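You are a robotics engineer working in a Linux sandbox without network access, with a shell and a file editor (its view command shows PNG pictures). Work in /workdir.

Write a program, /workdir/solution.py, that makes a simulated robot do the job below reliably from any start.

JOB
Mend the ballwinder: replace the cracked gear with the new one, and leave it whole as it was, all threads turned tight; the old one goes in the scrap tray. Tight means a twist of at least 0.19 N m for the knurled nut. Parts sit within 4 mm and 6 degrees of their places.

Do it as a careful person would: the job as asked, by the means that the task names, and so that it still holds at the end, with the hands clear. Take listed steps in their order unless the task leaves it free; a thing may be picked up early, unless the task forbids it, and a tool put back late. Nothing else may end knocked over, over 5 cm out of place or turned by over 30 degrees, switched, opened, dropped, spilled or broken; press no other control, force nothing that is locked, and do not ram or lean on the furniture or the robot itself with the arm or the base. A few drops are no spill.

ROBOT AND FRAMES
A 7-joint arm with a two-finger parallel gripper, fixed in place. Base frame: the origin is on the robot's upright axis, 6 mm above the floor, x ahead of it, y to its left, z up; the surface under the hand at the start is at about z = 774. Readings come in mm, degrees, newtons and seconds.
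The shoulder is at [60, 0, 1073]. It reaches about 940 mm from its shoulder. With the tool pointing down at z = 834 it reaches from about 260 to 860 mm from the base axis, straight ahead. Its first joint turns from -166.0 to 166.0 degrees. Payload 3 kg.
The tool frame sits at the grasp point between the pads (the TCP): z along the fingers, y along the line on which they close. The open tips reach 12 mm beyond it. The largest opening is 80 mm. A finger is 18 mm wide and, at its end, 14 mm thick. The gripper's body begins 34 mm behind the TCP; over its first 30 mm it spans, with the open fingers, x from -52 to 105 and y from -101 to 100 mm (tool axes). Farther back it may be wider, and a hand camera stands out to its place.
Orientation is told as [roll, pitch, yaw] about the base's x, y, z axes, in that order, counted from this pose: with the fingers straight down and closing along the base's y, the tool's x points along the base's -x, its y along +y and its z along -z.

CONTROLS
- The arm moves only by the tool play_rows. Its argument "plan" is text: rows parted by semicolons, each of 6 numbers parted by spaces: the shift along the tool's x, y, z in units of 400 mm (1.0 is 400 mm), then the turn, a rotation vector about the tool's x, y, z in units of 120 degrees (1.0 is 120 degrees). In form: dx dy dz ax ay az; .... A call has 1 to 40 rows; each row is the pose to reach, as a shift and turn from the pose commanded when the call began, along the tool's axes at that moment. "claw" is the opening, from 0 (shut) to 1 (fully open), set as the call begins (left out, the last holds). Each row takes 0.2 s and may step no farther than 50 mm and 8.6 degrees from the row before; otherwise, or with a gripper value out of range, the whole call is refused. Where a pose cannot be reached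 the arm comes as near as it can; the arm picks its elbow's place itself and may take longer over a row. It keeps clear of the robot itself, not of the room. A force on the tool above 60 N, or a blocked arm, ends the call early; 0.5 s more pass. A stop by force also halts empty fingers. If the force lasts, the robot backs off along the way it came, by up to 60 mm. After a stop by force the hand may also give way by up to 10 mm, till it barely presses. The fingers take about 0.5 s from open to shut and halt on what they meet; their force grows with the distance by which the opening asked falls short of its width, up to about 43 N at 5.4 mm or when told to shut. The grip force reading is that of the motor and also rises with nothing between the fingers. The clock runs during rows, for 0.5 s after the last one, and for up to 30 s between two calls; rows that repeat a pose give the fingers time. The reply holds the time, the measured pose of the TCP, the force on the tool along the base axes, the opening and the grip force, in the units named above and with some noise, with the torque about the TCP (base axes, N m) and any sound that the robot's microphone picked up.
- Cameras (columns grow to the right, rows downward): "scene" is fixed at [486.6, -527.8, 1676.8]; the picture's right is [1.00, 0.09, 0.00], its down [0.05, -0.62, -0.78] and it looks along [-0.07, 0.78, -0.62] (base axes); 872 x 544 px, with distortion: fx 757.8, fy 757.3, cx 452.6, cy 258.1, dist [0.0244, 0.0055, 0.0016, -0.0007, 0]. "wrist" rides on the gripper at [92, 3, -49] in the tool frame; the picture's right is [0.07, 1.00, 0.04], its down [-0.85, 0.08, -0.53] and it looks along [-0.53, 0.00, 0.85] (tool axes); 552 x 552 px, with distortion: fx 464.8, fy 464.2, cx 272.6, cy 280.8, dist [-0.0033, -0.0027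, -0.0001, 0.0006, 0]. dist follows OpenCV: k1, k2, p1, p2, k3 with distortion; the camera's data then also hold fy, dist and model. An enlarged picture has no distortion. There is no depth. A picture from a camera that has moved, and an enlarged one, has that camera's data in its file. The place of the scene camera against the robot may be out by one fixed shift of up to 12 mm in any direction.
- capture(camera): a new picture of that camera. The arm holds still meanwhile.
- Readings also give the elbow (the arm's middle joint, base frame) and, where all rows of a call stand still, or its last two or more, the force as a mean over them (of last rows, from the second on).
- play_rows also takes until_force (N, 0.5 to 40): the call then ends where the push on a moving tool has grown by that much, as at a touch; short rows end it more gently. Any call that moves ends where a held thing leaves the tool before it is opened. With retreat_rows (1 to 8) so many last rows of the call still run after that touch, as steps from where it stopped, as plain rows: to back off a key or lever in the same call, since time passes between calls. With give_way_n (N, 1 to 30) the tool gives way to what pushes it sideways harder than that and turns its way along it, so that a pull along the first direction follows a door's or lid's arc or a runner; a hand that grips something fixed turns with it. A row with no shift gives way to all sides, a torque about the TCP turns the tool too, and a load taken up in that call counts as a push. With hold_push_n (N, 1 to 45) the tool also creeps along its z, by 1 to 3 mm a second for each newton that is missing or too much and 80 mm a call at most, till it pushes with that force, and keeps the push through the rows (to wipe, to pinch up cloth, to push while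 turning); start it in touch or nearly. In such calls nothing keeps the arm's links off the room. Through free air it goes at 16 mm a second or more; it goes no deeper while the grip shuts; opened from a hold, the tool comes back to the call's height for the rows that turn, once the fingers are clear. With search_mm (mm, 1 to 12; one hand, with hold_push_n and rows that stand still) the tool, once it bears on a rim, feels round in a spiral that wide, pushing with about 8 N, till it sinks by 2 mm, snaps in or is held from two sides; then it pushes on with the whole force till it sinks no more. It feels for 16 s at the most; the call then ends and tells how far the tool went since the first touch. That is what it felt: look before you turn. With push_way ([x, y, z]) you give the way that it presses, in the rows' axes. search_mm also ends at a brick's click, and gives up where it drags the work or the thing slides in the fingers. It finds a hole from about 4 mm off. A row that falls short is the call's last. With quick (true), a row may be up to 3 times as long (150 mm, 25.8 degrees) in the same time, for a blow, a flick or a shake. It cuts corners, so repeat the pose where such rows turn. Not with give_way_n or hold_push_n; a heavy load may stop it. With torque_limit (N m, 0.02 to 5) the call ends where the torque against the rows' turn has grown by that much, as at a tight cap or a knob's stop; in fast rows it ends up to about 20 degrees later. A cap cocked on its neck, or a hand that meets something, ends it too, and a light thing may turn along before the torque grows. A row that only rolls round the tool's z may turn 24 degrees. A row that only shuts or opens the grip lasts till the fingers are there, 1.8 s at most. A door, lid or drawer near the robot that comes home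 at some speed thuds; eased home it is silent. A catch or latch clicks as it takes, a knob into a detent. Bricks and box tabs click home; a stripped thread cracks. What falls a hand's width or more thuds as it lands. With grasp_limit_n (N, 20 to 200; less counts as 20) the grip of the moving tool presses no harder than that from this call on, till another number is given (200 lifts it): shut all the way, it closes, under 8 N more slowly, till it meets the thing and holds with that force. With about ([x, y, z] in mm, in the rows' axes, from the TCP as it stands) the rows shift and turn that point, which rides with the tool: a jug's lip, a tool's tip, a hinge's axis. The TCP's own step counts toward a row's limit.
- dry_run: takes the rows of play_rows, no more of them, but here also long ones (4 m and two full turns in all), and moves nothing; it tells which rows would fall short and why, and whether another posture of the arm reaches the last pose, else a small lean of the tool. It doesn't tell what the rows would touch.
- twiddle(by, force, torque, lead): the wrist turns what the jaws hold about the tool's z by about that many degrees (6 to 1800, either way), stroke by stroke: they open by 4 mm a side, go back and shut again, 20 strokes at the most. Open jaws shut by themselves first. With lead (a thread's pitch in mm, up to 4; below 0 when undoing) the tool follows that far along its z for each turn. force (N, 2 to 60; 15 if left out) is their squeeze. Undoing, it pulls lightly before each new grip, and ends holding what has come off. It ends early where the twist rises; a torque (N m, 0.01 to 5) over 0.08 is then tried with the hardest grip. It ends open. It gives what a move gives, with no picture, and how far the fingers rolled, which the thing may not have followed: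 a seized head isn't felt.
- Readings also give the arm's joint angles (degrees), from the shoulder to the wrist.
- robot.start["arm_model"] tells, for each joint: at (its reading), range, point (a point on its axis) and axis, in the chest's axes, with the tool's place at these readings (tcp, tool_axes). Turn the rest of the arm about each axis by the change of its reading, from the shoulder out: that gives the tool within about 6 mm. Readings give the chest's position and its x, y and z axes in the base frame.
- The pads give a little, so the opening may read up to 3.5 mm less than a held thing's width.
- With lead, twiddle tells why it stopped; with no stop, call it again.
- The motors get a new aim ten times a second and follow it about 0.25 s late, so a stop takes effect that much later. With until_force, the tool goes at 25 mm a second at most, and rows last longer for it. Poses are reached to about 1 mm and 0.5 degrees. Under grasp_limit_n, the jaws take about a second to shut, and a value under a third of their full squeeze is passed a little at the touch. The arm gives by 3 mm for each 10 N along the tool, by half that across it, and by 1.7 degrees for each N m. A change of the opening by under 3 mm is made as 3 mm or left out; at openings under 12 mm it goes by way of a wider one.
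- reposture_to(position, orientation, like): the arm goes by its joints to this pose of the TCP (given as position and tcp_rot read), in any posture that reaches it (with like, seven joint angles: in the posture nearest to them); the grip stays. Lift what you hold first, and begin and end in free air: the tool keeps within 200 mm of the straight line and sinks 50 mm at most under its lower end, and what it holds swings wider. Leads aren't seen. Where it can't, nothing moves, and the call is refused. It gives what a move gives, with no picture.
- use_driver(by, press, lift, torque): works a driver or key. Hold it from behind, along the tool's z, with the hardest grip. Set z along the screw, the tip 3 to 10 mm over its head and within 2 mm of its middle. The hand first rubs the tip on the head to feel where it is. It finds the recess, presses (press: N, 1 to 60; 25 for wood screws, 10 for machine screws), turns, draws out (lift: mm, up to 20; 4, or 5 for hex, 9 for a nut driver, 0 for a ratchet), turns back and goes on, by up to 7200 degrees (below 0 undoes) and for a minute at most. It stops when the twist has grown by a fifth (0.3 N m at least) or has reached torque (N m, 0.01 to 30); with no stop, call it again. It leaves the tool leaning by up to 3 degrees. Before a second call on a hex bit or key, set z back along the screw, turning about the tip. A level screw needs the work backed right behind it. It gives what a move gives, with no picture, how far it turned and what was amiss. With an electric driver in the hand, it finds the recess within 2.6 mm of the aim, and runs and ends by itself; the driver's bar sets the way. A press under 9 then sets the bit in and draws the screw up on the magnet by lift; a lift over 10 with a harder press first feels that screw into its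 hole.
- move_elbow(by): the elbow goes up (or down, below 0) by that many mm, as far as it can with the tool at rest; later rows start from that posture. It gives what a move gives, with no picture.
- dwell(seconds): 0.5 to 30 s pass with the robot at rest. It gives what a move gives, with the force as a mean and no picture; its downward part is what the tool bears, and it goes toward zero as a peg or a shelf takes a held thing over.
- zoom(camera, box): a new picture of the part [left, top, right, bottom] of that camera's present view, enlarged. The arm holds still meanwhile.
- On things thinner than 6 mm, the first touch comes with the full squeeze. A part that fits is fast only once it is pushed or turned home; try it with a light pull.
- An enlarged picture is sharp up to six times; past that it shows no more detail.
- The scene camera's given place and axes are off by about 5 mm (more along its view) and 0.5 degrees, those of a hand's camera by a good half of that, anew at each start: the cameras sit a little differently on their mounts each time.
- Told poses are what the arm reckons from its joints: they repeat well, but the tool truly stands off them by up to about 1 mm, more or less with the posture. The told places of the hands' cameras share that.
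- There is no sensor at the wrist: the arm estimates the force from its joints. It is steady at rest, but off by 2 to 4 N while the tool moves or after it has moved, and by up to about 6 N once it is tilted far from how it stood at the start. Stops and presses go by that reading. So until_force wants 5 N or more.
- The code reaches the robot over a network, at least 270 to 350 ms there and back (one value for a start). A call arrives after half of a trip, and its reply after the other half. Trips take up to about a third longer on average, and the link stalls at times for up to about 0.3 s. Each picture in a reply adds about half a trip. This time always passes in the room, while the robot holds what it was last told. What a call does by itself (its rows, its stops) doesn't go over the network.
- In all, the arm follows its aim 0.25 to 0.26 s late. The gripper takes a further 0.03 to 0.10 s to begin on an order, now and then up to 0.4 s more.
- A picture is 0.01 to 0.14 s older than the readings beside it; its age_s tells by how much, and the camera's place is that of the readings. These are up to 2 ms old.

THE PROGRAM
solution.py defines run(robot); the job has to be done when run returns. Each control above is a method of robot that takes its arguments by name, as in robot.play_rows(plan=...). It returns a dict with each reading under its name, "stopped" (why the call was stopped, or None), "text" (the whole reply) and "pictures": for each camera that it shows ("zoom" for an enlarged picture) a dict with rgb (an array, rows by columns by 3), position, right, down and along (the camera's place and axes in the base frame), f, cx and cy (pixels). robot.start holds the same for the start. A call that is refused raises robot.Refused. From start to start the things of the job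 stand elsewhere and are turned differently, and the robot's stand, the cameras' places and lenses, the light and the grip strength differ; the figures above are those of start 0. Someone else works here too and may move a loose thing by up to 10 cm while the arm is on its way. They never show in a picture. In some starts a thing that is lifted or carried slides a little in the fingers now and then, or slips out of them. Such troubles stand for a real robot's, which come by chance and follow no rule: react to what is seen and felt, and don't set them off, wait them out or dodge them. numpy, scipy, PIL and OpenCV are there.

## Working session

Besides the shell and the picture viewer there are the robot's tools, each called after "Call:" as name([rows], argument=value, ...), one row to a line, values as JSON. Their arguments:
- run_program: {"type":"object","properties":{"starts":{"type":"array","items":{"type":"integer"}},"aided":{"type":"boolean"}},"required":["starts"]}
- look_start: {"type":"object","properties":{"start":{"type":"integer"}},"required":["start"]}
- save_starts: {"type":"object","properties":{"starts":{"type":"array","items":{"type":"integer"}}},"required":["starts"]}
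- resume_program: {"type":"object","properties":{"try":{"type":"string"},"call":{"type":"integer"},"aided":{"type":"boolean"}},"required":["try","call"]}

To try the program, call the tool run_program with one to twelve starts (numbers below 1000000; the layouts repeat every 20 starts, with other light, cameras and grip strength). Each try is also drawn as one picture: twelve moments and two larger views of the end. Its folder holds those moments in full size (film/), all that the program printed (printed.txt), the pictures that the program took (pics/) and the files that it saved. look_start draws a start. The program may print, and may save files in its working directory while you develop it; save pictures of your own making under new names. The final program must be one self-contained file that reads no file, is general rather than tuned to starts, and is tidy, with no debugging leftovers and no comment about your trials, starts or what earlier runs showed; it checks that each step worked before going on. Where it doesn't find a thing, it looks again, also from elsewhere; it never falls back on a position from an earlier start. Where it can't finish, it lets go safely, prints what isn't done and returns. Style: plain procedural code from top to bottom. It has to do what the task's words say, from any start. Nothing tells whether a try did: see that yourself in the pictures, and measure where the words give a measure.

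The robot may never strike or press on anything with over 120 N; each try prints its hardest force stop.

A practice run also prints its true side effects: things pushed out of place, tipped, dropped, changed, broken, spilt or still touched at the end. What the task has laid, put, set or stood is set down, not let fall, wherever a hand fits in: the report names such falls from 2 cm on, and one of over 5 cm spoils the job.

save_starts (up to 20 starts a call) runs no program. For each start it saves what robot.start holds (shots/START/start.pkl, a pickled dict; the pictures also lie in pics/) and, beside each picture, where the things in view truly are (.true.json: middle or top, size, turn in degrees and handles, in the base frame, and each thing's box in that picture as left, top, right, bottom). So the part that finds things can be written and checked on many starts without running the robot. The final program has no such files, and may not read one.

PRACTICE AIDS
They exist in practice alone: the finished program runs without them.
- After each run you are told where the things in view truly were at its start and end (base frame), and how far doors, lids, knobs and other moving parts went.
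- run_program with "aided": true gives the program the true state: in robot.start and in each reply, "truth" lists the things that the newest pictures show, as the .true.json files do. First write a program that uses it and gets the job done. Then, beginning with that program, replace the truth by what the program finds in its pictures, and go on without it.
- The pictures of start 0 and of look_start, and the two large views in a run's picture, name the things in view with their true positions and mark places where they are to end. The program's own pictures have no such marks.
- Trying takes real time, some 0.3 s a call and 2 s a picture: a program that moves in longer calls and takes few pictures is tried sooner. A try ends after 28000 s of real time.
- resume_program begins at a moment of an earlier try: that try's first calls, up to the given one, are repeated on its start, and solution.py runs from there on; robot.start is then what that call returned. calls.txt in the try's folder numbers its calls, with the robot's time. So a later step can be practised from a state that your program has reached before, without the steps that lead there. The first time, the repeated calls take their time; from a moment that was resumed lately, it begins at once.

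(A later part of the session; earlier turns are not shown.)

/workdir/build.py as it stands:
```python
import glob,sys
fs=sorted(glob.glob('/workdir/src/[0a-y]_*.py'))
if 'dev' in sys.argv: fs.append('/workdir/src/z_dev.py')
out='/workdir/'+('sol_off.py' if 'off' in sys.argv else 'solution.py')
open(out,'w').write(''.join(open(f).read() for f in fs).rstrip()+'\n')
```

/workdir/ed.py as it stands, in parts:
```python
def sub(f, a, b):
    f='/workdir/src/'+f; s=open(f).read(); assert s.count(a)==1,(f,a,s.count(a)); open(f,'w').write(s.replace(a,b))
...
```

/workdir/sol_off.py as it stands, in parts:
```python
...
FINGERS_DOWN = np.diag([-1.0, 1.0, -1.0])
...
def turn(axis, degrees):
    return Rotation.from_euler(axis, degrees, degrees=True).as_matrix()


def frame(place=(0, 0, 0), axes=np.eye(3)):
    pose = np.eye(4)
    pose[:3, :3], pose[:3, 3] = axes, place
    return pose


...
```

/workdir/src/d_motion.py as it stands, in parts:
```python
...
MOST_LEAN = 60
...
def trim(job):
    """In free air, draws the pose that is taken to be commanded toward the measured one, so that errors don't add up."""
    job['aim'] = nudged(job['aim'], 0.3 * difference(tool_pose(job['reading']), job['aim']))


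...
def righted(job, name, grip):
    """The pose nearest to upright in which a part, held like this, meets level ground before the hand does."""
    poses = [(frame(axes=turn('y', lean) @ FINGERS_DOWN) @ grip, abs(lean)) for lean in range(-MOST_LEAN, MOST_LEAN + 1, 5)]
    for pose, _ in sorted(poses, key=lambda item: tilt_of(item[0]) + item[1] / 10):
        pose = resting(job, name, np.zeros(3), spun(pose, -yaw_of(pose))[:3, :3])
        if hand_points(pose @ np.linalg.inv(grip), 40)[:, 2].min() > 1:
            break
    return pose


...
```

```bash
cd /workdir && cat src/e_look.py; cat src/z_dev.py; cat rd.sh
```

```text
# ---------------------------------------------------------------- finding things

SURE_FIT, GOOD_FIT, FAIR_FIT = 0.55, 0.5, 0.42
ANY_WAY = (3, 3, 3, 1, 1, 3)


def overview(job, point, yaw, height):
    """A picture of the point, taken with the fingers that high over it."""
    pose = hand(point + height * UP, yaw)
    eye = pose @ job['camera']
    pose[:3, 3] += point - eye[:3, 3] - eye[:3, 2] * (point[2] - eye[2, 3]) / eye[2, 2]
    outward = (pose[:3, 3] - SHOULDER) * [1, 1, 0]
    pose[:3, 3] += unit(outward) * (max(0.0, 300 - np.linalg.norm(outward)) - 1.2 * overreach(pose))
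    travel(job, pose, **({} if job['held'] else {'claw': 1.0}))
    return look(job)


def look(job):
    """A wrist picture. What the hand holds is measured in it, since it may have slid in the fingers."""
    view, name = take_picture(job, 'wrist'), job['held']
    if not name:
        return view
    tool = tool_pose(job['reading'])
    held, shape = tool @ job['grip'], GEAR if 'gear' in name else PARTS[name]['shape']
    spread = (0.05, 0.2, 1, 0.1, 1 if name == 'crank' else 0.1, 1 if 'gear' in name else 0.2)
    fits = [fit(job, [view], shape, raised(held, -slide), spread, tool[:3, :3]) for slide in np.arange(-3, 14, 1.5)]
    quality, pose = max(fits, key=lambda item: item[0] - 0.01 * distance(item[1], held))
    if quality > 0.25 and distance(pose, held) > 1:
        held = pose if name == 'crank' else raised(held, pose[2, 3] - held[2, 3])
        job['grip'] = np.linalg.inv(tool) @ held
    return behind(job, view, shape, held)


def ground_colours(job, views, points):
    """The logarithm of each point's colour, from the picture that has it nearest its middle; NaN if unseen."""
    colours, nearest = np.full(points.shape, np.nan), np.full(points.shape[:2], np.inf)
    for view in views:
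        pixels = project(job, view, points)
        away = np.linalg.norm(pixels - view['centre'], axis=2)
        better = in_sight(job, view, points.reshape(-1, 3)).reshape(away.shape) & (away < nearest)
        colours[better], nearest[better] = np.log(colours_at(view, pixels).clip(0) + 8)[better], away[better]
    return colours


def find_board(job, views, height):
    """Sets the purple board's pose (y away from the robot) and size. Tells whether it was seen."""
    points = square_grid(1100, 5).reshape(441, 441, 3) + height * UP
    red, green, blue = np.moveaxis(ground_colours(job, views, points), 2, 0)
    tint = np.nan_to_num(np.minimum(blue - green, red - green + 0.3), nan=-1)
    broad = cv2.blur(tint.clip(0, 0.3), (71, 71)) * (np.linalg.norm(points[..., :2], axis=2) < 880)
    near = np.linalg.norm(points - points.reshape(-1, 3)[np.argmax(broad)], axis=2) < 550
    purple = near & (tint > max(0.0, np.sort(tint[near])[-1500] - 0.2))
    purple = cv2.morphologyEx(purple.astype(np.uint8), cv2.MORPH_OPEN, np.ones((3, 3)))
    _, labels, stats, _ = cv2.connectedComponentsWithStats(purple)
    patch = (labels > 0) & (stats[labels, cv2.CC_STAT_AREA] > 400)
    if patch.sum() < 1500:
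        return False
    middle, sides, yaw = cv2.minAreaRect(points[patch][:, :2].astype(np.float32))
    board = level((*middle, height), yaw + 90 * (sides[1] > sides[0]))
    job['board'] = spun(board, 180 * (board[:2, 1] @ (board[:2, 3] - SHOULDER[:2]) < 0))
    job['board size'] = np.sort(sides)[::-1] + 5
    return True


def sighting(job, view, pose):
    points, normals = outline(job, view, shape_of(job, 'winder'), pose, 300)
    return view, points, normals, project(job, view, apply(sized(job, pose), points))


def first_sight(job):
    """Finds the board in the scene picture, else by looking round with the wrist, and then the winder on it."""
    start, height = job['aim'], TABLE_HEIGHT + BOARD_HEIGHT
    views = [take_picture(job, 'wrist')]
    job['camera'] = np.linalg.inv(start) @ views[0]['told']
    job['where']['winder'] = frame(height * UP)
    for aside in (0, 5, -35, 35, -70, 70):
        if aside:
            ahead = bearing(start) + aside
            views.append(overview(job, apply(level((60, 0, height), ahead), (600, 0, 0)), ahead, 350))
        if find_board(job, views if aside else [take_picture(job, 'scene')], height):
            view = overview(job, job['board'][:3, 3] + 40 * UP, bearing(job['board']) + aside, 270)
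            quality, pose = best_of(found for rise in (-24, -12, 0, 12, 24) for found in match(
                job, view, shape_of(job, 'winder'), raised(job['board'], rise), 150, 180 if aside else 40, ANY_WAY))
            if quality > GOOD_FIT:
                job['where']['winder'] = level(pose[:3, 3], yaw_of(pose))
                return sighting(job, view, pose)
    raise Mishap('the ballwinder was not found')


def agree(job, sightings):
    """Sets the camera's seat on its bracket and the winder's size and pose so that all sightings agree."""
    winder = job['where']['winder']

    def misfit(values):
        job['mount'], job['scale'] = nudged(np.eye(4), values[:6]), 1 + values[6] / 100
        job['where']['winder'] = spun(frame(values[7:10]) @ winder, values[10])
        errors = [np.sum((project(job, view, apply(sized(job, job['where']['winder']), points)) - pixels) * normals, 1)
                  for view, points, normals, pixels in sightings]
        return np.r_[np.concatenate(errors) / 4, values[:7] / [3, 3, 3, 0.3, 0.3, 0.3, 4]]

    misfit(least_squares(misfit, np.zeros(11), loss='soft_l1').x)


def calibrate(job):
    """Looks at the winder from all round, then touches the spool's top for the true height."""
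    sightings = [first_sight(job)]
    for yaw, height, aside in ((-80, 170, 0), (-30, 160, 40), (30, 150, -40), (90, 200, 0), (160, 150, 0)):
        winder = job['where']['winder']
        view = overview(job, apply(winder, (aside, 0, 40)), bearing(winder) + yaw, height)
        quality, pose = best_of(found for rise in (-14, -7, 0, 7, 14) for found in match(
            job, view, shape_of(job, 'winder'), raised(winder, rise), 36, 2, ANY_WAY))
        if quality > GOOD_FIT:
            sightings.append(sighting(job, view, pose))
            agree(job, sightings)
    if len(sightings) < 5:
        raise Mishap('the ballwinder could not be measured')
    top = on_winder(job, (SPOOL_X, 0, SPOOL_TOP))
    touch = hand(top[:3, 3] + FINGERTIP * UP, yaw_of(top) + 90)
    travel(job, touch, claw=0.0)
    if not feel(job, raised(touch, -12), force=6, stride=1.5):
        raise Mishap('the spool was not felt where it was seen')
    error = job['aim'][2, 3] - touch[2, 3]
    job['where']['winder'] = raised(job['where']['winder'], error)
    job['mount'] = frame(-error * job['camera'][2, :3]) @ job['mount']
    return [view for view, *_ in sightings]


def map_ground(job, views):
    """Notes where something may be set down: on the board, and where the table in front of it is bare."""
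    half = job['board size'] / 2
    x, y = np.meshgrid(np.arange(-350, 351, 5.0), np.arange(-half[1] - 155, half[1], 5.0), indexing='ij')
    beyond = np.maximum(abs(x) - half[0], abs(y) - half[1])
    points = apply(job['board'], np.stack([x, y, -BOARD_HEIGHT * (beyond > 0)], 2))
    colours = ground_colours(job, views, points)
    unlike = colours - np.nanmedian(colours[(beyond > 15) & (abs(x) < 200)], axis=0)
    like_table = (np.ptp(unlike, axis=2) < 0.4) & (abs(unlike.mean(2) + 0.3) < 1.1)
    job['ground'] = points, (beyond < -15) | (beyond > 15) & like_table


def free_places(job, name):
    """Places for a part, clear of the other things and of where something has gone wrong, each with a cost."""
    points, bare = job['ground']
    along, length, depth = PARTS[name]['berth']
    taken = clearances(obstacles(job, name)[2:], points + 8 * UP).min(0) < 10
    for pose in job['failed']:
        bare = bare & (np.linalg.norm(points[..., :2] - pose[:2, 3], axis=2) > 15)
    unfit = 15000 - cv2.blur(15000.0 - np.maximum(1500 * ~bare, 15000 * taken), (depth // 5 + 1, length // 5 + 1),
                             borderType=cv2.BORDER_CONSTANT)
    astray = apply(np.linalg.inv(job['board']), points) - (along, -job['board size'][1] / 2 - 80, -BOARD_HEIGHT)
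    costs, places = np.linalg.norm(astray * (0.3, 1, 5), axis=2) + unfit, []
    for _ in range(25):
        best = np.unravel_index(np.argmin(costs), costs.shape)
        places.append((costs[best], level(points[best], yaw_of(job['board']))))
        costs[np.linalg.norm(points - points[best], axis=2) < 35] = np.inf
    return places


def unhidden(job, views, name):
    """The pictures, without what the board and the winder hide of this thing."""
    if name == 'winder':
        return views
    x, y = job['board size'] / 2 / job['scale'] - 3
    views = [behind(job, view, block(-x, x, -y, y, -BOARD_HEIGHT, -3), job['board']) for view in views]
    return [behind(job, view, shape_of(job, 'winder', name), job['where']['winder']) for view in views]


def likely_shapes(job, name):
    doubt = name == 'winder' and job['astray'] in job['fitted']
    return [shape_of(job, name)] + [shape_of(job, name, job['astray'])] * doubt


def with_teeth(job, views, name, quality, pose):
    """A gear's fit, checked and turned by its teeth. The other gear does not count."""
    if 'gear' not in name:
        return quality, pose
    other = job['where'].get('old gear' if name == 'new gear' else 'new gear', np.eye(4))
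    wave = max((tooth_wave(job, view, pose, 23.3, 20) for view in views), key=abs)
    return (quality * min(1.0, abs(wave) / 0.06) * (distance(pose, other) > 15),
            pose @ level((0, 0, 0), np.degrees(np.angle(-wave)) / 20))


def sight(job, view, name):
    """How well the picture shows a thing about where it was last known, and its pose."""
    view, = unhidden(job, [view], name)
    return best_of(with_teeth(job, [view], name, *found) for shape in likely_shapes(job, name)
                   for found in match(job, view, shape, job['where'][name], 12, 0 if is_round(name) else 4))


def attitudes(name, fallen):
    """The ways in which a thing may stand or, if it has fallen, lie."""
    if name == 'tray':
        return [turn('z', yaw) * [size, size, 1] for yaw in range(0, 90, 10) for size in np.arange(0.88, 1.24, 0.02)]
    if is_round(name):
        return [turn('xz', (roll, yaw)) for roll in range(0, 181 if fallen else 1, 15)
                for yaw in np.linspace(0, 360, 1 + int(24 * np.sin(np.radians(roll))), endpoint=False)]
    rolls = (0, -20, 20) if name == 'cover' else (0, -25, 25, -60, 60, -90, 90, -115, 115, -155, 155, 180)
    leans = [(roll, pitch) for roll in rolls for pitch in (0, -20, 20)] if fallen else [(0, 0)]
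    return [turn('xyz', (*lean, yaw)) for lean in leans for yaw in range(-84, 276 if name == 'crank' else 90, 12)]


def scan(job, views, name, spot, fallen):
    """How well pictures from several sides show a thing within some 150 mm of the spot, and its pose."""
    views, bodies, found = unhidden(job, views, name), obstacles(job, name), []
    heading = turn('z', yaw_of(job['where'][name]))
    for shape in likely_shapes(job, name):
        step = max(2.5, np.ptp(shape['start'], axis=0).max() / 18)
        pyramid = [[shrunk(view, (2.5 / step) ** power) for view in views] for power in (1, 0.5, 0)]
        heights = (-BOARD_HEIGHT, 0, 13, 23, 32, 41, 53, 66)[:8 if fallen else 2]
        shifts = np.vstack([square_grid(50, step) + height * UP for height in heights])
        poses = [resting(job, name, spot, heading @ axes) for axes in attitudes(name, fallen)]
        poses = [frame(tile) @ pose for tile in square_grid(100, 100) for pose in poses]
        for pose in search(job, pyramid[0], shape, poses, shifts, 30 if fallen or name == 'tray' else 8):
            for pictures in pyramid:
                quality, pose = fit(job, pictures, shape, pose, [3, 3, 3] + [4 * (name in PARTS)] * 2 + [4])
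            quality *= min(1, 2 * share_in_sight(job, views, shape, pose))
            if name == 'nut':
                quality *= min(1, 1.5 * black_share(job, views, apply(pose, circle(7, 11))))
            if name in PARTS:
                quality -= 0.02 * np.clip(abs(clearances(bodies, corners_of(job, name, pose)).min()) - 2, 0, 8)
            found.append(with_teeth(job, views, name, quality, pose))
    return best_of(found)


def seek(job, name):
    """Searches for a thing round where it was last known, and then farther off."""
    last = job['where'][name]
    for x, y in ((0, 0), (0, -130), (200, -40), (-200, -40), (0, 100), (400, -40), (-400, -40)):
        spot = apply(np.linalg.inv(job['board']), last[:3, 3]) + (x, y, 0)
        spot = apply(job['board'], np.clip(spot, (-330, -200, 0), (330, 60, 0)))
        views = [overview(job, spot, bearing(frame(spot)) + yaw, 220) for yaw in (-85, -5, 75, 155)]
        quality, pose = best_of(scan(job, views, name, spot, fallen) for fallen in {False, name in PARTS})
        if quality > (SURE_FIT if name in PARTS else FAIR_FIT):
            job['where'][name] = level(pose[:3, 3], yaw_of(pose)) if name in PARTS and stands(job, pose) else pose
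            return
    raise Mishap(f'the {name} was not found')


def approach(job, name, hand_pose, **options):
    """Hovers over the hand's pose at a thing, once that thing is seen to be in place. Gives the view from there."""
    for _ in range(6):
        before = job['where'][name]
        travel(job, hand_pose(), **options)
        view = look(job)
        quality, pose = sight(job, view, name)
        if quality > GOOD_FIT or (quality > FAIR_FIT and distance(before, pose) < 2):
            job['where'][name] = pose
            if distance(before, pose) < 8:
                return view
        else:
            seek(job, name)
            if not stands(job, job['where'][name]):
                raise Mishap(f'the {name} has fallen over')
            if distance(before, job['where'][name]) < 3:
                travel(job, hand_pose(), **options)
                return view
    raise Mishap(f'the {name} could not be made out')


def pose_on_pin(job, view, name):
    """How well a part is seen on its pin, its height over its seat, and its pose. Without the nut, the crank droops."""
    seat, facts, views = seat_of(job, name), PARTS[name], unhidden(job, [view], name)
    spread = (0.5, 0.3, 0.5, 0.5, 2, 2) if name == 'crank' else (0.3, 0.3, 1, 0.3, 0.3, 0.3)
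    fits = [fit(job, views, facts['shape'], raised(seat, rise) @ drooping(droop), spread, seat[:3, :3])
            for rise in range(0, facts['pin'], 2) for droop in range(0, 17 if name == 'crank' else 1, 4)]
    quality, pose = max(fits, key=lambda item: item[0] - 0.005 * distance(item[1], seat))
    return quality, pose[2, 3] - seat[2, 3] - 0.2 * tilt_of(pose), pose


def locate(job, name):
    """Finds out where a part has come to rest after leaving the fingers."""
    last = job['where'][name]
    if name in job['fitted'] or np.linalg.norm(difference(last, seat_of(job, name))[:2]) < 40:
        job['fitted'][name] = 0.0
        for yaw in hand_yaw(job['aim']), bearing(last) + 10, bearing(last) + 130:
            view = approach(job, 'winder', lambda: hand(seat_of(job, name)[:3, 3], yaw), claw=1.0)
            quality, rise, _ = pose_on_pin(job, view, name)
            if quality > SURE_FIT:
                job['fitted'][name], job['astray'] = rise if rise > SEATED else 0.0, None
                return
        del job['fitted'][name]
    if stands(job, last):
        job['where'][name] = level(last[:3, 3], yaw_of(last))
        approach(job, name, lambda: hand_on(job, name, job['where'][name], usual_grip(job, name)), claw=1.0)
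    else:
        seek(job, name)
    job['astray'] = None


def survey(job):
    """Finds the winder, the free ground, the new gear and the tray. Tells whether that worked."""
    job.update(mount=np.eye(4), scale=1.0, where={})
    try:
        views = calibrate(job)
        job['board'][2, 3] = job['where']['winder'][2, 3]
        board, winder = job['board'], job['where']['winder']
        ends = [overview(job, apply(board, (x, -90, 0)), yaw_of(board) + 90, 360) for x in (-160, 160)]
        find_board(job, views + ends, board[2, 3])
        map_ground(job, [behind(job, view, shape_of(job, 'winder'), winder) for view in ends])
        for name, x in (('new gear', 200), ('tray', -200)):
            job['where'][name] = job['board'] @ frame((x, 0, 0))
            seek(job, name)
    except Mishap as mishap:
        print(f'Trouble: {mishap}.')
        return False
    return True


# ---- dev hooks
import pickle as _pk, time as _tm
_D = dict(n=0, truth={})
def _truth(r):
    for t in r.get('truth') or []:
        _D['truth'][t['name']] = t
class _Spy:
    def __init__(s, robot): s.r = robot; s.start = robot.start; s.Refused = robot.Refused
    def capture(s, camera):
        _D['n'] += 1; r = s.r.capture(camera=camera); _truth(r); _D['last'] = r; return r
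    def reposture_to(s, **kw):
        _D['n'] += 1; return s.r.reposture_to(**kw)
    def dry_run(s, **kw):
        _D['n'] += 1; r = s.r.dry_run(**kw)
        if 'every row is in reach' not in r['text']: _log('   dry', _D['n'], r['text'][:60].replace('\n', ' '))
        return r
    def play_rows(s, **kw):
        _D['n'] += 1; r = s.r.play_rows(**kw); _truth(r)
        known = ('time','position','tcp_rot','wrist_force','ft_torque','gripper_width','grasp_force','elbow','chest position','chest axes','joint angles',"joints allow a turn about the tool's z of")
        with open('log.txt', 'a') as f:
            print(_D['n'], 'rows', kw['plan'].count(';') + 1, {k: (round(float(v), 2)) for k, v in kw.items() if k != 'plan'}, 't', r['time'], r['position'], r['tcp_rot'], 'F', r['wrist_force'], 'Tz', r['ft_torque'][2], 'w', r['gripper_width'],
                  [l for l in r['text'].split('\n') if l.split(':')[0] not in known], file=f)
        job = _D.get('job'); b = _D['truth'].get('ballwinder base')
        if b:
            now = np.r_[b['centre'], b['yaw']]
            if np.abs(wrap(now - _D.setdefault('base', now))).max() > 2.5: _log('   BASE', _D['n'], wrap(now - _D['base'])); _D['base'] = now
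        if job and job['held'] and r.get('truth'):
            t = [t for t in r['truth'] if t['name'] == _NAMES[job['held']]]
            if t:
                tool = tool_pose(r); v = (GEAR if 'gear' in job['held'] else PARTS[job['held']]['shape'])['start']
                off = apply(np.linalg.inv(tool), t[0]['centre']) - apply(sized(job, job['grip']), (v.min(0) + v.max(0)) / 2)
                dt = t[0]['tilt'] - tilt_of(tool @ job['grip'])
                if np.linalg.norm(off) > 2.2 or abs(dt) > 2.5:
                    _log('   INHAND', _D['n'], off.round(1), 'tilt', t[0]['tilt'], 'yaw', round(wrap(t[0]['yaw'] - yaw_of(tool @ job['grip']))))
        return r
_NAMES = {'spool': 'winding spool', 'nut': 'knurled nut', 'crank': 'crank', 'cover': 'gear cover', 'old gear': 'cracked gear', 'new gear': 'new gear'}
def _log(*a):
    with open('log.txt', 'a') as f: print(*a, file=f)
_take = take_picture
def take_picture(job, camera):
    view = _take(job, camera); _D['job'] = job
    r = _D['last']; pic = dict(r['pictures'][camera]); pic['rgb'] = cv2.imencode('.png', np.asarray(pic['rgb']))[1]
    _pk.dump(dict(pic=pic, camera=camera, truth=r.get('truth'), job={k: ({a: b for a, b in v.items() if a != 'pictures'} if k == 'reading' else v) for k, v in job.items() if k != 'robot'}), open('p%03d.pkl' % _D['n'], 'wb'))
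    _log(_D['n'], 'picture', camera)
    return view
_match = match
def match(job, view, shape, guess, reach, swing, *a, **k):
    m = _match(job, view, shape, guess, reach, swing, *a, **k)
    if reach == 12 and m: _log('   match', round(best_of(m)[0], 2), difference(best_of(m)[1], guess)[[0, 1, 2, 5]].round(1))
    return m
_feel = feel
def feel(job, goal, *a, **k):
    s = _feel(job, goal, *a, **k)
    _log('   feel', s, 'short by', round(job['aim'][2, 3] - goal[2, 3], 1))
    return s
def done(job):
    T = _D['truth']; w = job['where']['winder']
    if T:
        c = T['gear cover']; b = T['ballwinder base']; B = T.get('purple project board')
        print('scale %.3f true %.3f' % (job['scale'], c['size'][0] / 180), 'err', (w[:3, 3] - [*c['centre'][:2], b['foot_top_z'][0]]).round(1), 'yaw', round(wrap(yaw_of(w) - b['yaw']), 1), 'mount', difference(job['mount'], np.eye(4)).round(1),
          'board', (job['board'][:2, 3] - B['centre'][:2]).round(), round(wrap(yaw_of(job['board']) - B['yaw']), 1), job['board size'].round(), B['size'])
_run = run
def run(robot):
    _run(_Spy(robot))
def _wrap(fname, show=None):
    f = globals()[fname]
    def g(job, *a, **k):
        if not show: _log('>>', fname, *[x for x in a if isinstance(x, str)])
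        r = f(job, *a, **k)
        if show: _log('   ' + fname, *[x for x in a if isinstance(x, str)], show(job, r, *a))
        return r
    g.__name__ = fname
    globals()[fname] = g
for _n in ('take', 'park', 'scrap', 'mount', 'seek', 'unscrew', 'screw_on', 'slip_on', 'locate', 'start_nut', 'pick_up'): _wrap(_n)
_survey = survey
def survey(job):
    ok = _survey(job); ok and done(job); return ok
_init = Mishap.__init__
def _mis(s, *a):
    _init(s, *a); _log('!!', *a); print('call', _D['n'], end=' ')
Mishap.__init__ = _mis
_wrap('height_over', lambda job, r, *a: round(r, 1))
_wrap('lower', lambda job, r, *a: round(r, 1))
_wrap('pose_on_pin', lambda job, r, view, name: (round(r[0], 2), round(r[1], 1), difference(np.linalg.inv(seat_of(job, name)) @ r[2], np.eye(4)).round(1)))
def _err(job, name, pose):
    t = _D['truth'].get(dict(_NAMES, tray='scrap tray').get(name))
    if not t or pose is None: return ''
    v = bulk_of(job, name)['start']
    return 'tilt', round(tilt_of(pose)), t['tilt'], 'err', (apply(sized(job, pose), (v.min(0) + v.max(0)) / 2) - t['centre']).round(1)
_wrap('scan', lambda job, r, views, name, spot, fallen: (fallen, round(r[0], 2), _err(job, name, r[1])))
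DROPS = []
_travel = travel
def travel(job, goal, **options):
    import sys
    callers = {f.f_code.co_name for f in (sys._getframe(1), sys._getframe(2))}
    for d in DROPS:
        if job['held'] == d[0] and d[1] in callers:
            DROPS.remove(d)
            c = low_way(job, goal, options.get('hover', True))
            poses = [p for a, b in zip(c, c[1:]) for p in way(a, b, 20)]; k = int(d[2] * len(poses))
            _log('   TESTDROP', d)
            if k: play(job, poses[:k])
            play(job, (poses[k:] + poses[-1:] * 3)[:3], claw=1.0)
            set_jaws(job, 0)
    return _travel(job, goal, **options)
_wrap('load', lambda job, r: round(r, 1))
STEPS = [(globals()[s[0].__name__],) + tuple(s[1:]) for s in STEPS]
np.set_printoptions(suppress=True, linewidth=200, legacy='1.25')
# rd.sh count salt : dev build with random test drops, without the final tightening
python3 build.py dev; cat >> solution.py <<EOT
def run(robot):
    rng = np.random.default_rng(int(abs(sum(robot.start['position'])) * 10) + $2)
    every = [(n, 'park') for n in ('spool', 'nut', 'crank', 'cover')] + [('old gear', 'scrap')] + [(n, 'mount') for n in ('new gear', 'cover', 'spool', 'crank', 'nut')]
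    DROPS[:] = [every[k] + (round(rng.random(), 2),) for k in sorted(rng.choice(10, $1, replace=False))]
    print(DROPS)
    STEPS[-1] = (mount, lambda job, name: job['fitted'].get(name, 99) < 9, 'nut')
    _run(_Spy(robot))
EOT
```

```bash
cd /workdir && awk 'length>120 {print FILENAME": "FNR": "length}' src/[a-g]*.py; python3 build.py; python3 -m pyflakes solution.py 2>&1 | head; python3 - <<'E'
import re,ast
s=open('/workdir/solution.py').read()
t=ast.parse(s)
names=[n.name for n in t.body if isinstance(n,(ast.FunctionDef,ast.ClassDef))]
for n in t.body:
    if isinstance(n,ast.Assign):
        for x in ast.walk(n.targets[0]):
            if isinstance(x,ast.Name): names.append(x.id)
for n in names:
    c=len(re.findall(r'\b'+n+r'\b',s))
    if c<2: print('unused',n)
print(len(s.splitlines()))
E
free -m; nproc; du -sh runs; df -h /workdir | tail -1
```

```text
src/d_motion.py: 92: 121
src/d_motion.py: 261: 124
python3.13: No module named pyflakes
unused run
1436
               total        used        free      shared  buff/cache   available
Mem:            3984         346        3557          13         308        3638
Swap:              0           0           0
2
4.0G	runs
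/dev/vda        252G  5.5G   76G   7% /
```

```bash
cd /workdir && python3 - <<'E'
from ed import *
sub('d_motion.py','"""In free air, draws the pose that is taken to be commanded toward the measured one, so that errors don\'t add up."""','"""In free air, draws the pose taken to be commanded toward the measured one, so that errors don\'t add up."""')
sub('d_motion.py',"""    poses = [(frame(axes=turn('y', lean) @ FINGERS_DOWN) @ grip, abs(lean)) for lean in range(-MOST_LEAN, MOST_LEAN + 1, 5)]
""","""    leans = range(-MOST_LEAN, MOST_LEAN + 1, 5)
    poses = [(frame(axes=turn('y', lean) @ FINGERS_DOWN) @ grip, abs(lean)) for lean in leans]
""")
E
awk 'length>120 {print FILENAME": "FNR": "length}' src/[a-g]*.py; python3 build.py; cp -r src src_v7; python3 -c "import solution"
```

```text
(no output)
```

Call:
run_program(starts=[200,201,202,203,204,205])

```text
start 200: the program ran to its end; ended at 958 s after 442 calls; force stops 0; side effects: none; picture: runs/048_start200/film.png
truly, at the start (base frame, mm): ballwinder base middle [538.0, 400.0, 839.0], turned -52.0 degrees; large gear middle [501.0, 448.0, 841.0], turned -52.0 degrees; new gear middle [640.0, 238.0, 809.0], turned 65.0 degrees; gear cover middle [531.0, 410.0, 845.0], turned -52.0 degrees; winding spool middle [560.0, 372.0, 880.0], turned -52.0 degrees; crank middle [487.0, 466.0, 876.0], turned 128.0 degrees; knurled nut middle [501.0, 448.0, 876.0], turned -52.0 degrees; scrap top [451.0, 605.0, 802.0], turned 164.0 degrees; small orange t-shirt middle [125.0, 610.0, 806.0], its own corners (two of the hem, then the upper outer ends) [[185.0, 559.0, 776.0], [127.0, 603.0, 776.0], [158.0, 715.0, 775.0], [111.0, 517.0, 775.0]], the middle of its top edge [80.0, 685.0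, 779.0], 20% lying open
truly, at the end (base frame, mm): ballwinder base middle [538.0, 402.0, 839.0], turned -53.0 degrees; large gear middle [501.0, 450.0, 841.0], turned -52.0 degrees; gear cover middle [531.0, 412.0, 845.0], turned -53.0 degrees; winding spool middle [560.0, 374.0, 880.0], turned -52.0 degrees; crank middle [488.0, 467.0, 876.0], turned 127.0 degrees; knurled nut middle [501.0, 450.0, 876.0], turned 49.0 degrees; cracked gear middle [452.0, 606.0, 813.0], turned -15.0 degrees; scrap top [451.0, 606.0, 802.0], turned 164.0 degrees; purple project board middle [570.0, 410.0, 786.0], turned -44.0 degrees; scrap tray middle [451.0, 606.0, 808.0], turned 164.0 degrees; ballwinder leaflet middle [715.0, 714.0, 907.0], turned -44.0 degrees; iron heat dial middle [409.0, 814.0, 853.0], turned to 0.0 degrees (shut 0.0, open 270.0)
truly, parts that move: iron heat dial turns from 0 (shut) to 270 (open) degrees: 0 at the start, 0 to 0 on the way, 0 at the end; bobbin winder start key slides from 0 (shut) to 2 (open) mm: -0 at the start, -0 to -0 on the way, -0 at the end
The ballwinder is mended and the cracked gear is in the scrap tray.

start 201: the program ran to its end; ended at 784 s after 332 calls; force stops 0; side effects: none; picture: runs/048_start201/film.png
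truly, at the start (base frame, mm): ballwinder base middle [491.0, 290.0, 852.0], turned -34.0 degrees; large gear middle [439.0, 325.0, 853.0], turned -34.0 degrees; new gear middle [577.0, 78.0, 821.0], turned 115.0 degrees; gear cover middle [481.0, 297.0, 857.0], turned -34.0 degrees; winding spool middle [522.0, 269.0, 894.0], turned -34.0 degrees; crank middle [420.0, 339.0, 890.0], turned 146.0 degrees; knurled nut middle [439.0, 325.0, 890.0], turned -34.0 degrees; scrap top [375.0, 484.0, 814.0], turned 130.0 degrees; purple project board middle [505.0, 253.0, 798.0], turned -49.0 degrees
truly, at the end (base frame, mm): ballwinder base middle [491.0, 290.0, 852.0], turned -34.0 degrees; large gear middle [439.0, 324.0, 853.0], turned -33.0 degrees; gear cover middle [481.0, 297.0, 857.0], turned -34.0 degrees; winding spool middle [523.0, 269.0, 894.0], turned -32.0 degrees; crank middle [420.0, 337.0, 890.0], turned 146.0 degrees; knurled nut middle [439.0, 324.0, 890.0], turned 35.0 degrees; cracked gear middle [374.0, 485.0, 825.0], turned 4.0 degrees; scrap top [375.0, 485.0, 814.0], turned 130.0 degrees; purple project board middle [505.0, 253.0, 798.0], turned -49.0 degrees; scrap tray middle [375.0, 485.0, 820.0], turned 130.0 degrees; ballwinder leaflet middle [683.0, 518.0, 919.0], turned -52.0 degrees; iron heat dial middle [395.0, 660.0, 865.0], turned to 0.0 degrees (shut 0.0, open 270.0); starch bottle trigger middle [834.0, 328.0, 966.0], turned to -0.0 degrees (shut 0.0, open 20.0); iron middle [383.0, 651.0, 862.0], turned 38.0 degrees
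truly, parts that move: iron heat dial turns from 0 (shut) to 270 (open) degrees: 0 at the start, 0 to 0 on the way, 0 at the end; starch bottle trigger turns from 0 (shut) to 20 (open) degrees: -0 at the start, -0 to -0 on the way, -0 at the end
The ballwinder is mended and the cracked gear is in the scrap tray.

start 202: the program ran to its end; ended at 767 s after 335 calls; force stops 0; side effects: none; picture: runs/048_start202/film.png
truly, at the start (base frame, mm): ballwinder base middle [240.0, 539.0, 850.0], turned 6.0 degrees; large gear middle [182.0, 532.0, 851.0], turned 6.0 degrees; new gear middle [407.0, 535.0, 821.0], turned 133.0 degrees; gear cover middle [229.0, 537.0, 855.0], turned 6.0 degrees; winding spool middle [276.0, 543.0, 890.0], turned 6.0 degrees; crank middle [160.0, 530.0, 886.0], turned -174.0 degrees; knurled nut middle [182.0, 532.0, 886.0], turned 6.0 degrees; scrap top [-4.0, 636.0, 815.0], turned 168.0 degrees; small orange t-shirt middle [-221.0, 398.0, 818.0], its own corners (two of the hem, then the upper outer ends) [[-143.0, 407.0, 787.0], [-214.0, 394.0, 787.0], [-277.0, 493.0, 787.0], [-162.0, 325.0, 787.0]], the middle of its top edge [-306.0, 415.0, 791.0], 20% lying open; iron heat dial middle [-180.0, 746.0, 865.0], turned to 0.0 degrees (shut 0.0, open 270.0); scrap tray middle [-4.0, 636.0, 821.0], turned 168.0 degrees; coat button middle [-372.0, 562.0, 793.0], turned 15.0 degrees; button blank middle [-398.0, 417.0, 789.0], turned 6.0 degrees; coat button middle [-374.0, 595.0, 793.0], turned -8.0 degrees; button dish middle [-390.0, 577.0, 799.0], turned -86.0 degrees
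truly, at the end (base frame, mm): ballwinder base middle [241.0, 539.0, 850.0], turned 7.0 degrees; large gear middle [183.0, 532.0, 851.0], turned 7.0 degrees; gear cover middle [229.0, 538.0, 855.0], turned 6.0 degrees; winding spool middle [276.0, 543.0, 890.0], turned 8.0 degrees; crank middle [161.0, 529.0, 886.0], turned -173.0 degrees; knurled nut middle [183.0, 532.0, 886.0], turned 35.0 degrees; cracked gear middle [-4.0, 639.0, 825.0], turned 6.0 degrees; scrap top [-4.0, 638.0, 815.0], turned 168.0 degrees; purple project board middle [226.0, 589.0, 798.0], turned 3.0 degrees; scrap tray middle [-4.0, 638.0, 821.0], turned 168.0 degrees; ballwinder leaflet middle [100.0, 904.0, 919.0], turned 4.0 degrees
truly, parts that move: iron heat dial turns from 0 (shut) to 270 (open) degrees: 0 at the start, 0 to 0 on the way, 0 at the end; starch bottle trigger turns from 0 (shut) to 20 (open) degrees: -0 at the start, -0 to -0 on the way, -0 at the end; bobbin winder start key slides from 0 (shut) to 2 (open) mm: -0 at the start, -0 to -0 on the way, -0 at the end
The ballwinder is mended and the cracked gear is in the scrap tray.

start 203: the program ran to its end; ended at 963 s after 416 calls; force stops 0; side effects: none; picture: runs/048_start203/film.png
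truly, at the start (base frame, mm): ballwinder base middle [215.0, 607.0, 834.0], turned -15.0 degrees; large gear middle [158.0, 622.0, 835.0], turned -15.0 degrees; new gear middle [440.0, 521.0, 804.0], turned 150.0 degrees; gear cover middle [204.0, 610.0, 839.0], turned -15.0 degrees; winding spool middle [250.0, 597.0, 874.0], turned -15.0 degrees; crank middle [137.0, 628.0, 869.0], turned 165.0 degrees; knurled nut middle [159.0, 622.0, 870.0], turned -15.0 degrees; scrap top [17.0, 624.0, 798.0], turned 3.0 degrees; purple project board middle [258.0, 580.0, 782.0], turned 3.0 degrees
truly, at the end (base frame, mm): ballwinder base middle [215.0, 607.0, 834.0], turned -15.0 degrees; large gear middle [158.0, 623.0, 835.0], turned -16.0 degrees; gear cover middle [203.0, 611.0, 839.0], turned -15.0 degrees; winding spool middle [248.0, 599.0, 874.0], turned -14.0 degrees; crank middle [137.0, 629.0, 869.0], turned 164.0 degrees; knurled nut middle [158.0, 623.0, 870.0], turned 52.0 degrees; cracked gear middle [18.0, 626.0, 808.0], turned 3.0 degrees; scrap top [17.0, 626.0, 798.0], turned 3.0 degrees; purple project board middle [257.0, 581.0, 782.0], turned 3.0 degrees; scrap tray middle [17.0, 626.0, 803.0], turned 3.0 degrees; ballwinder leaflet middle [129.0, 893.0, 903.0], turned 0.0 degrees; iron heat dial middle [-162.0, 756.0, 850.0], turned to 0.0 degrees (shut 0.0, open 270.0); tape measure middle [459.0, 792.0, 804.0], turned -87.0 degrees; iron middle [-162.0, 741.0, 846.0], turned 90.0 degrees; starch bottle middle [415.0, 914.0, 883.0], turned 46.0 degrees
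truly, parts that move: starch bottle trigger turns from 0 (shut) to 20 (open) degrees: -0 at the start, -0 to -0 on the way, -0 at the end; iron heat dial turns from 0 (shut) to 270 (open) degrees: 0 at the start, 0 to 0 on the way, 0 at the end; bobbin winder start key slides from 0 (shut) to 2 (open) mm: -0 at the start, -0 to -0 on the way, -0 at the end
Trouble: the fingers did not close on the crank.
The ballwinder is mended and the cracked gear is in the scrap tray.

start 204: the program ran to its end; ended at 1165 s after 401 calls; force stops 0; side effects: none; picture: runs/048_start204/film.png
truly, at the start (base frame, mm): ballwinder base middle [285.0, 643.0, 839.0], turned -20.0 degrees; large gear middle [227.0, 664.0, 841.0], turned -20.0 degrees; new gear middle [473.0, 595.0, 809.0], turned -175.0 degrees; gear cover middle [273.0, 647.0, 845.0], turned -20.0 degrees; winding spool middle [320.0, 630.0, 881.0], turned -20.0 degrees; crank middle [205.0, 672.0, 877.0], turned 160.0 degrees; knurled nut middle [227.0, 664.0, 877.0], turned -20.0 degrees; scrap top [79.0, 709.0, 802.0], turned 144.0 degrees; small orange t-shirt middle [-165.0, 543.0, 806.0], its own corners (two of the hem, then the upper outer ends) [[-86.0, 538.0, 776.0], [-158.0, 538.0, 776.0], [-202.0, 647.0, 775.0], [-120.0, 460.0, 775.0]], the middle of its top edge [-245.0, 575.0, 779.0], 20% lying open; scrap tray middle [79.0, 709.0, 808.0], turned 144.0 degrees
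truly, at the end (base frame, mm): ballwinder base middle [285.0, 643.0, 839.0], turned -20.0 degrees; large gear middle [227.0, 664.0, 841.0], turned -20.0 degrees; small gear middle [320.0, 630.0, 840.0], turned -20.0 degrees; new gear middle [473.0, 595.0, 809.0], turned -175.0 degrees; gear cover middle [286.0, 460.0, 782.0], turned -4.0 degrees; winding spool middle [451.0, 449.0, 815.0], turned -44.0 degrees; crank middle [129.0, 472.0, 792.0], turned -154.0 degrees; knurled nut middle [49.0, 476.0, 783.0], turned -25.0 degrees; cracked gear middle [556.0, 442.0, 785.0], turned 131.0 degrees; scrap top [79.0, 709.0, 802.0], turned 144.0 degrees; spare bobbin middle [683.0, 615.0, 780.0], turned 0.0 degrees; spare bobbin middle [739.0, 596.0, 780.0], turned -1.0 degrees; purple project board middle [320.0, 648.0, 786.0], turned -4.0 degrees; thread spool middle [668.0, 772.0, 800.0], turned -12.0 degrees; thread spool middle [797.0, 717.0, 800.0], turned 3.0 degrees; tape measure middle [572.0, 826.0, 810.0], turned -57.0 degrees
truly, parts that move: iron heat dial turns from 0 (shut) to 270 (open) degrees: 0 at the start, 0 to 0 on the way, 0 at the end; starch bottle trigger turns from 0 (shut) to 20 (open) degrees: -0 at the start, -0 to -0 on the way, -0 at the end; presser foot lever turns from 0 (shut) to 50 (open) degrees: 48 at the start, 48 to 48 on the way, 48 at the end
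Trouble: the old gear did not meet the floor of the tray.
Trouble: the tray could not be made out.
Trouble: the old gear did not meet the floor of the tray.
Trouble: the old gear did not meet the floor of the tray.
Trouble: the old gear did not meet the floor of the tray.
Trouble: the old gear did not meet the floor of the tray.
Not done: scrap the old gear, mount the new gear, mount the cover, mount the spool, mount the crank, fasten the nut.

start 205: the program ran to its end; ended at 1009 s after 425 calls; force stops 0; side effects: none; picture: runs/048_start205/film.png
truly, at the start (base frame, mm): ballwinder base middle [552.0, 344.0, 835.0], turned -35.0 degrees; large gear middle [504.0, 378.0, 836.0], turned -35.0 degrees; new gear middle [648.0, 149.0, 805.0], turned -153.0 degrees; gear cover middle [542.0, 351.0, 840.0], turned -35.0 degrees; winding spool middle [581.0, 324.0, 875.0], turned -35.0 degrees; crank middle [485.0, 391.0, 871.0], turned 145.0 degrees; knurled nut middle [504.0, 378.0, 871.0], turned -35.0 degrees; purple project board middle [581.0, 325.0, 783.0], turned -46.0 degrees
truly, at the end (base frame, mm): ballwinder base middle [549.0, 347.0, 835.0], turned -35.0 degrees; large gear middle [501.0, 380.0, 836.0], turned -37.0 degrees; gear cover middle [540.0, 353.0, 840.0], turned -35.0 degrees; winding spool middle [579.0, 325.0, 875.0], turned -45.0 degrees; crank middle [484.0, 393.0, 871.0], turned 143.0 degrees; knurled nut middle [501.0, 380.0, 871.0], turned -1.0 degrees; cracked gear middle [447.0, 515.0, 809.0], turned 15.0 degrees; purple project board middle [581.0, 325.0, 783.0], turned -46.0 degrees; scrap tray middle [447.0, 516.0, 805.0], turned 12.0 degrees; ballwinder leaflet middle [709.0, 652.0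, 904.0], turned -45.0 degrees; starch bottle trigger middle [898.0, 477.0, 952.0], turned to -0.0 degrees (shut 0.0, open 20.0)
truly, parts that move: iron heat dial turns from 0 (shut) to 270 (open) degrees: 0 at the start, 0 to 0 on the way, 0 at the end; starch bottle trigger turns from 0 (shut) to 20 (open) degrees: -0 at the start, -0 to -0 on the way, -0 at the end; bobbin winder start key slides from 0 (shut) to 2 (open) mm: -0 at the start, -0 to -0 on the way, -0 at the end
The ballwinder is mended and the cracked gear is in the scrap tray.
```

View /workdir/runs/048_start204/film.png

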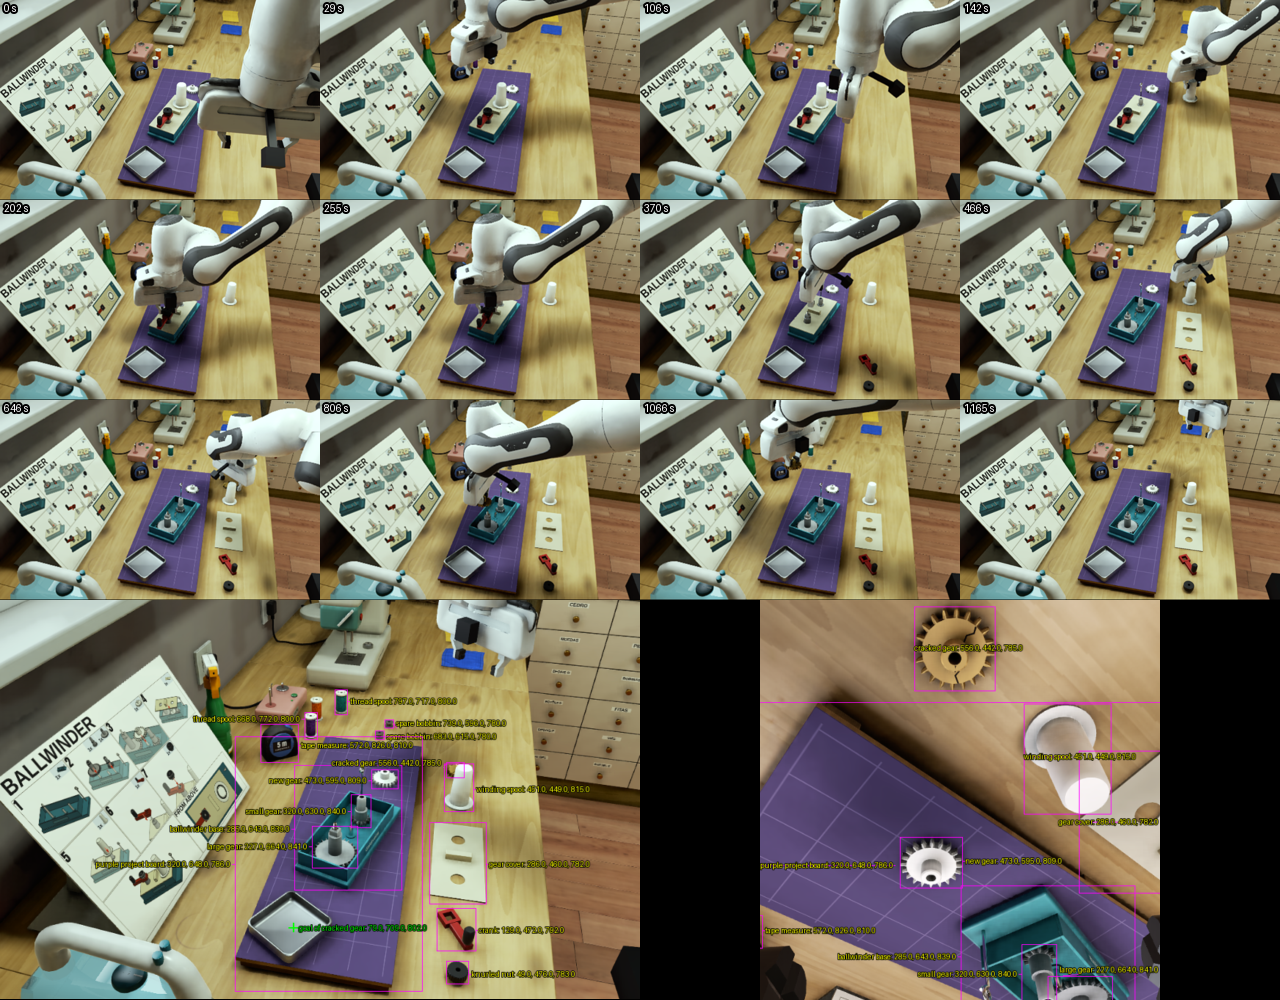

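```bash
cd /workdir; ls runs/048_start204 runs/048_start204/pics | head -120; cut -c1-150 runs/048_start204/calls.txt | sed -n 1,60p
```

```text
runs/048_start204:
calls.txt
film
film.png
pics
printed.txt
solution.py

runs/048_start204/pics:
000_scene.json
000_scene.png
000_wrist.json
000_wrist.png
002_wrist.json
002_wrist.png
003_scene.json
003_scene.png
005_wrist.json
005_wrist.png
008_wrist.json
008_wrist.png
010_wrist.json
010_wrist.png
013_wrist.json
013_wrist.png
015_wrist.json
015_wrist.png
018_wrist.json
018_wrist.png
024_wrist.json
024_wrist.png
026_wrist.json
026_wrist.png
029_wrist.json
029_wrist.png
031_wrist.json
031_wrist.png
034_wrist.json
034_wrist.png
036_wrist.json
036_wrist.png
040_wrist.json
040_wrist.png
043_wrist.json
043_wrist.png
045_wrist.json
045_wrist.png
048_wrist.json
048_wrist.png
051_wrist.json
051_wrist.png
060_wrist.json
060_wrist.png
068_wrist.json
068_wrist.png
072_wrist.json
072_wrist.png
127_wrist.json
127_wrist.png
135_wrist.json
135_wrist.png
138_wrist.json
138_wrist.png
146_wrist.json
146_wrist.png
154_wrist.json
154_wrist.png
156_wrist.json
156_wrist.png
158_wrist.json
158_wrist.png
161_wrist.json
161_wrist.png
165_wrist.json
165_wrist.png
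172_wrist.json
172_wrist.png
180_wrist.json
180_wrist.png
182_wrist.json
182_wrist.png
189_wrist.json
189_wrist.png
191_wrist.json
191_wrist.png
193_wrist.json
193_wrist.png
200_wrist.json
200_wrist.png
207_wrist.json
207_wrist.png
209_wrist.json
209_wrist.png
217_wrist.json
217_wrist.png
220_wrist.json
220_wrist.png
223_wrist.json
223_wrist.png
225_wrist.json
225_wrist.png
227_wrist.json
227_wrist.png
230_wrist.json
230_wrist.png
232_wrist.json
232_wrist.png
235_wrist.json
235_wrist.png
237_wrist.json
237_wrist.png
239_wrist.json
239_wrist.png
242_wrist.json
242_wrist.png
245_wrist.json
245_wrist.png
247_wrist.json
247_wrist.png
250_wrist.json
1 0.2 s dry_run
2 0.7 s capture
3 1.3 s capture
4 4.4 s play_rows
5 4.9 s capture
6 15.0 s play_rows
7 15.4 s capture
8 18.3 s play_rows
9 18.7 s capture
10 21.9 s play_rows
11 22.2 s capture
12 25.4 s play_rows
13 25.7 s capture
14 29.0 s play_rows
15 29.3 s capture
16 35.2 s play_rows
17 39.6 s play_rows
18 42.7 s play_rows
19 43.1 s capture
20 46.7 s play_rows
21 47.1 s capture
22 52.9 s play_rows
23 53.2 s capture
24 56.6 s play_rows
25 56.9 s capture
26 60.2 s play_rows
27 60.6 s capture
28 64.8 s play_rows
29 65.2 s capture
30 100.6 s play_rows
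31 102.7 s play_rows
32 103.1 s capture
33 106.4 s play_rows
34 106.8 s capture
35 110.1 s play_rows
36 110.5 s capture
37 113.6 s play_rows
38 113.9 s capture
39 125.8 s play_rows
40 126.2 s capture
41 127.8 s play_rows
42 131.5 s play_rows
43 133.3 s play_rows
44 136.4 s play_rows
45 136.8 s dry_run
46 142.0 s play_rows
47 142.4 s capture
48 146.0 s play_rows
49 147.2 s play_rows
50 148.6 s play_rows
51 150.8 s play_rows
52 152.1 s play_rows
53 153.6 s play_rows
54 153.9 s capture
55 159.5 s play_rows
56 160.7 s play_rows
57 161.2 s capture
58 162.8 s play_rows
59 166.3 s play_rows
60 167.6 s play_rows
```

```bash
cd /workdir && cat sh.py; cat ox.py; cat exp.py | head -40; ls runs/048_start204/pics/*.png | xargs -n1 basename | tr '\n' ' '; python3 sh.py 6 320 048_start204:034,036,040,043,045,048,180,182,189,191,193,200,207,209,217,220,223,225
```

```text
# sh.py cols size run:n,n,n ...   (o = overlay known things)
from off import *
ims=[]
for a in sys.argv[3:]:
    if a=='o': continue
    r,ns=a.split(':'); r=glob.glob(f'/workdir/runs/{r}')[0]
    for n in ns.split(','):
        job,v,T=P(f'{r}/p{int(n):03d}.pkl'); it=[]
        if 'o' in sys.argv:
            it=[(shape_of(job,'winder'),job['where']['winder'])]
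            if job['held']: it.append((PARTS[job['held']]['shape'],tool_pose(job['reading'])@job['grip']))
        ims.append(draw(job,v,it,label=r[-8:]+' '+n))
sheet(ims,int(sys.argv[1]),int(sys.argv[2]))
# ox.py pkl < body : offline experiment with a saved job
import sys,os,pickle
os.system('python3 /workdir/build.py off')
from sol_off import *
np.set_printoptions(suppress=True, linewidth=200, legacy='1.25')
D=pickle.load(open(sys.argv[1],'rb')); job=D['job']
exec(sys.stdin.read())
# exp.py pkl < body : builds a dev solution that starts from a saved job
import sys,os,pickle,base64,textwrap
os.system('python3 /workdir/build.py dev')
job=pickle.load(open(sys.argv[1],'rb'))['job']
body=sys.stdin.read()
open('/workdir/solution.py','a').write(f'''
import base64
def tell(job, tag, *names):
    r = job['reading']
    print(tag, r['position'], r['tcp_rot'], 'F', r['wrist_force'], 'Tz', r['ft_torque'][2], 'w', r['gripper_width'], (r['stopped'] or '')[:150],
          *[f"{{k}}{{[int(x) for x in t['centre']]}} y{{t['yaw']:.0f}} t{{t['tilt']}} f{{t['foot_top_z'][0]:.0f}};" for k in names for t in r['truth'] if k in t['name'] and 'centre' in t])
def run(robot):
    job = _pk.loads(base64.b64decode({base64.b64encode(pickle.dumps(job))!r}))
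    job.update(robot=_Spy(robot), reading=robot.start, aim=tool_pose(robot.start))
'''+textwrap.indent(body,'    '))
000_scene.png 000_wrist.png 002_wrist.png 003_scene.png 005_wrist.png 008_wrist.png 010_wrist.png 013_wrist.png 015_wrist.png 018_wrist.png 024_wrist.png 026_wrist.png 029_wrist.png 031_wrist.png 034_wrist.png 036_wrist.png 040_wrist.png 043_wrist.png 045_wrist.png 048_wrist.png 051_wrist.png 060_wrist.png 068_wrist.png 072_wrist.png 127_wrist.png 135_wrist.png 138_wrist.png 146_wrist.png 154_wrist.png 156_wrist.png 158_wrist.png 161_wrist.png 165_wrist.png 172_wrist.png 180_wrist.png 182_wrist.png 189_wrist.png 191_wrist.png 193_wrist.png 200_wrist.png 207_wrist.png 209_wrist.png 217_wrist.png 220_wrist.png 223_wrist.png 225_wrist.png 227_wrist.png 230_wrist.png 232_wrist.png 235_wrist.png 237_wrist.png 239_wrist.png 242_wrist.png 245_wrist.png 247_wrist.png 250_wrist.png 252_wrist.png 254_wrist.png 257_wrist.png 260_wrist.png 265_wrist.png 273_wrist.png 275_wrist.png 281_wrist.png 283_wrist.png 286_wrist.png 288_wrist.png 290_wrist.png 292_wrist.png 294_wrist.png 298_wrist.png 300_wrist.png 302_wrist.png 304_wrist.png 307_wrist.png 310_wrist.png 312_wrist.png 314_wrist.png 316_wrist.png 320_wrist.png 327_wrist.png 334_wrist.png 336_wrist.png 343_wrist.png 345_wrist.png 347_wrist.png 349_wrist.png 351_wrist.png 354_wrist.png 356_wrist.png 358_wrist.png 360_wrist.png 362_wrist.png 364_wrist.png 366_wrist.png 373_wrist.png 380_wrist.png 382_wrist.png 389_wrist.png 392_wrist.png 394_wrist.png 396_wrist.png 398_wrist.png 400_wrist.png 402_wrist.png 404_wrist.png 406_wrist.png 409_wrist.png 411_wrist.png 417_wrist.png 424_wrist.png 426_wrist.png 433_wrist.png 439_wrist.png 446_wrist.png Traceback (most recent call last):
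  File "/workdir/sh.py", line 8, in <module>
    job,v,T=P(f'{r}/p{int(n):03d}.pkl'); it=[]
            ~^^^^^^^^^^^^^^^^^^^^^^^^^^
  File "/workdir/off.py", line 10, in P
    d=pickle.load(open(f,'rb')); pic=dict(d['pic']); pic['rgb']=cv2.imdecode(pic['rgb'],1)
                  ~~~~^^^^^^^^
FileNotFoundError: [Errno 2] No such file or directory: '/workdir/runs/048_start204/p034.pkl'
```

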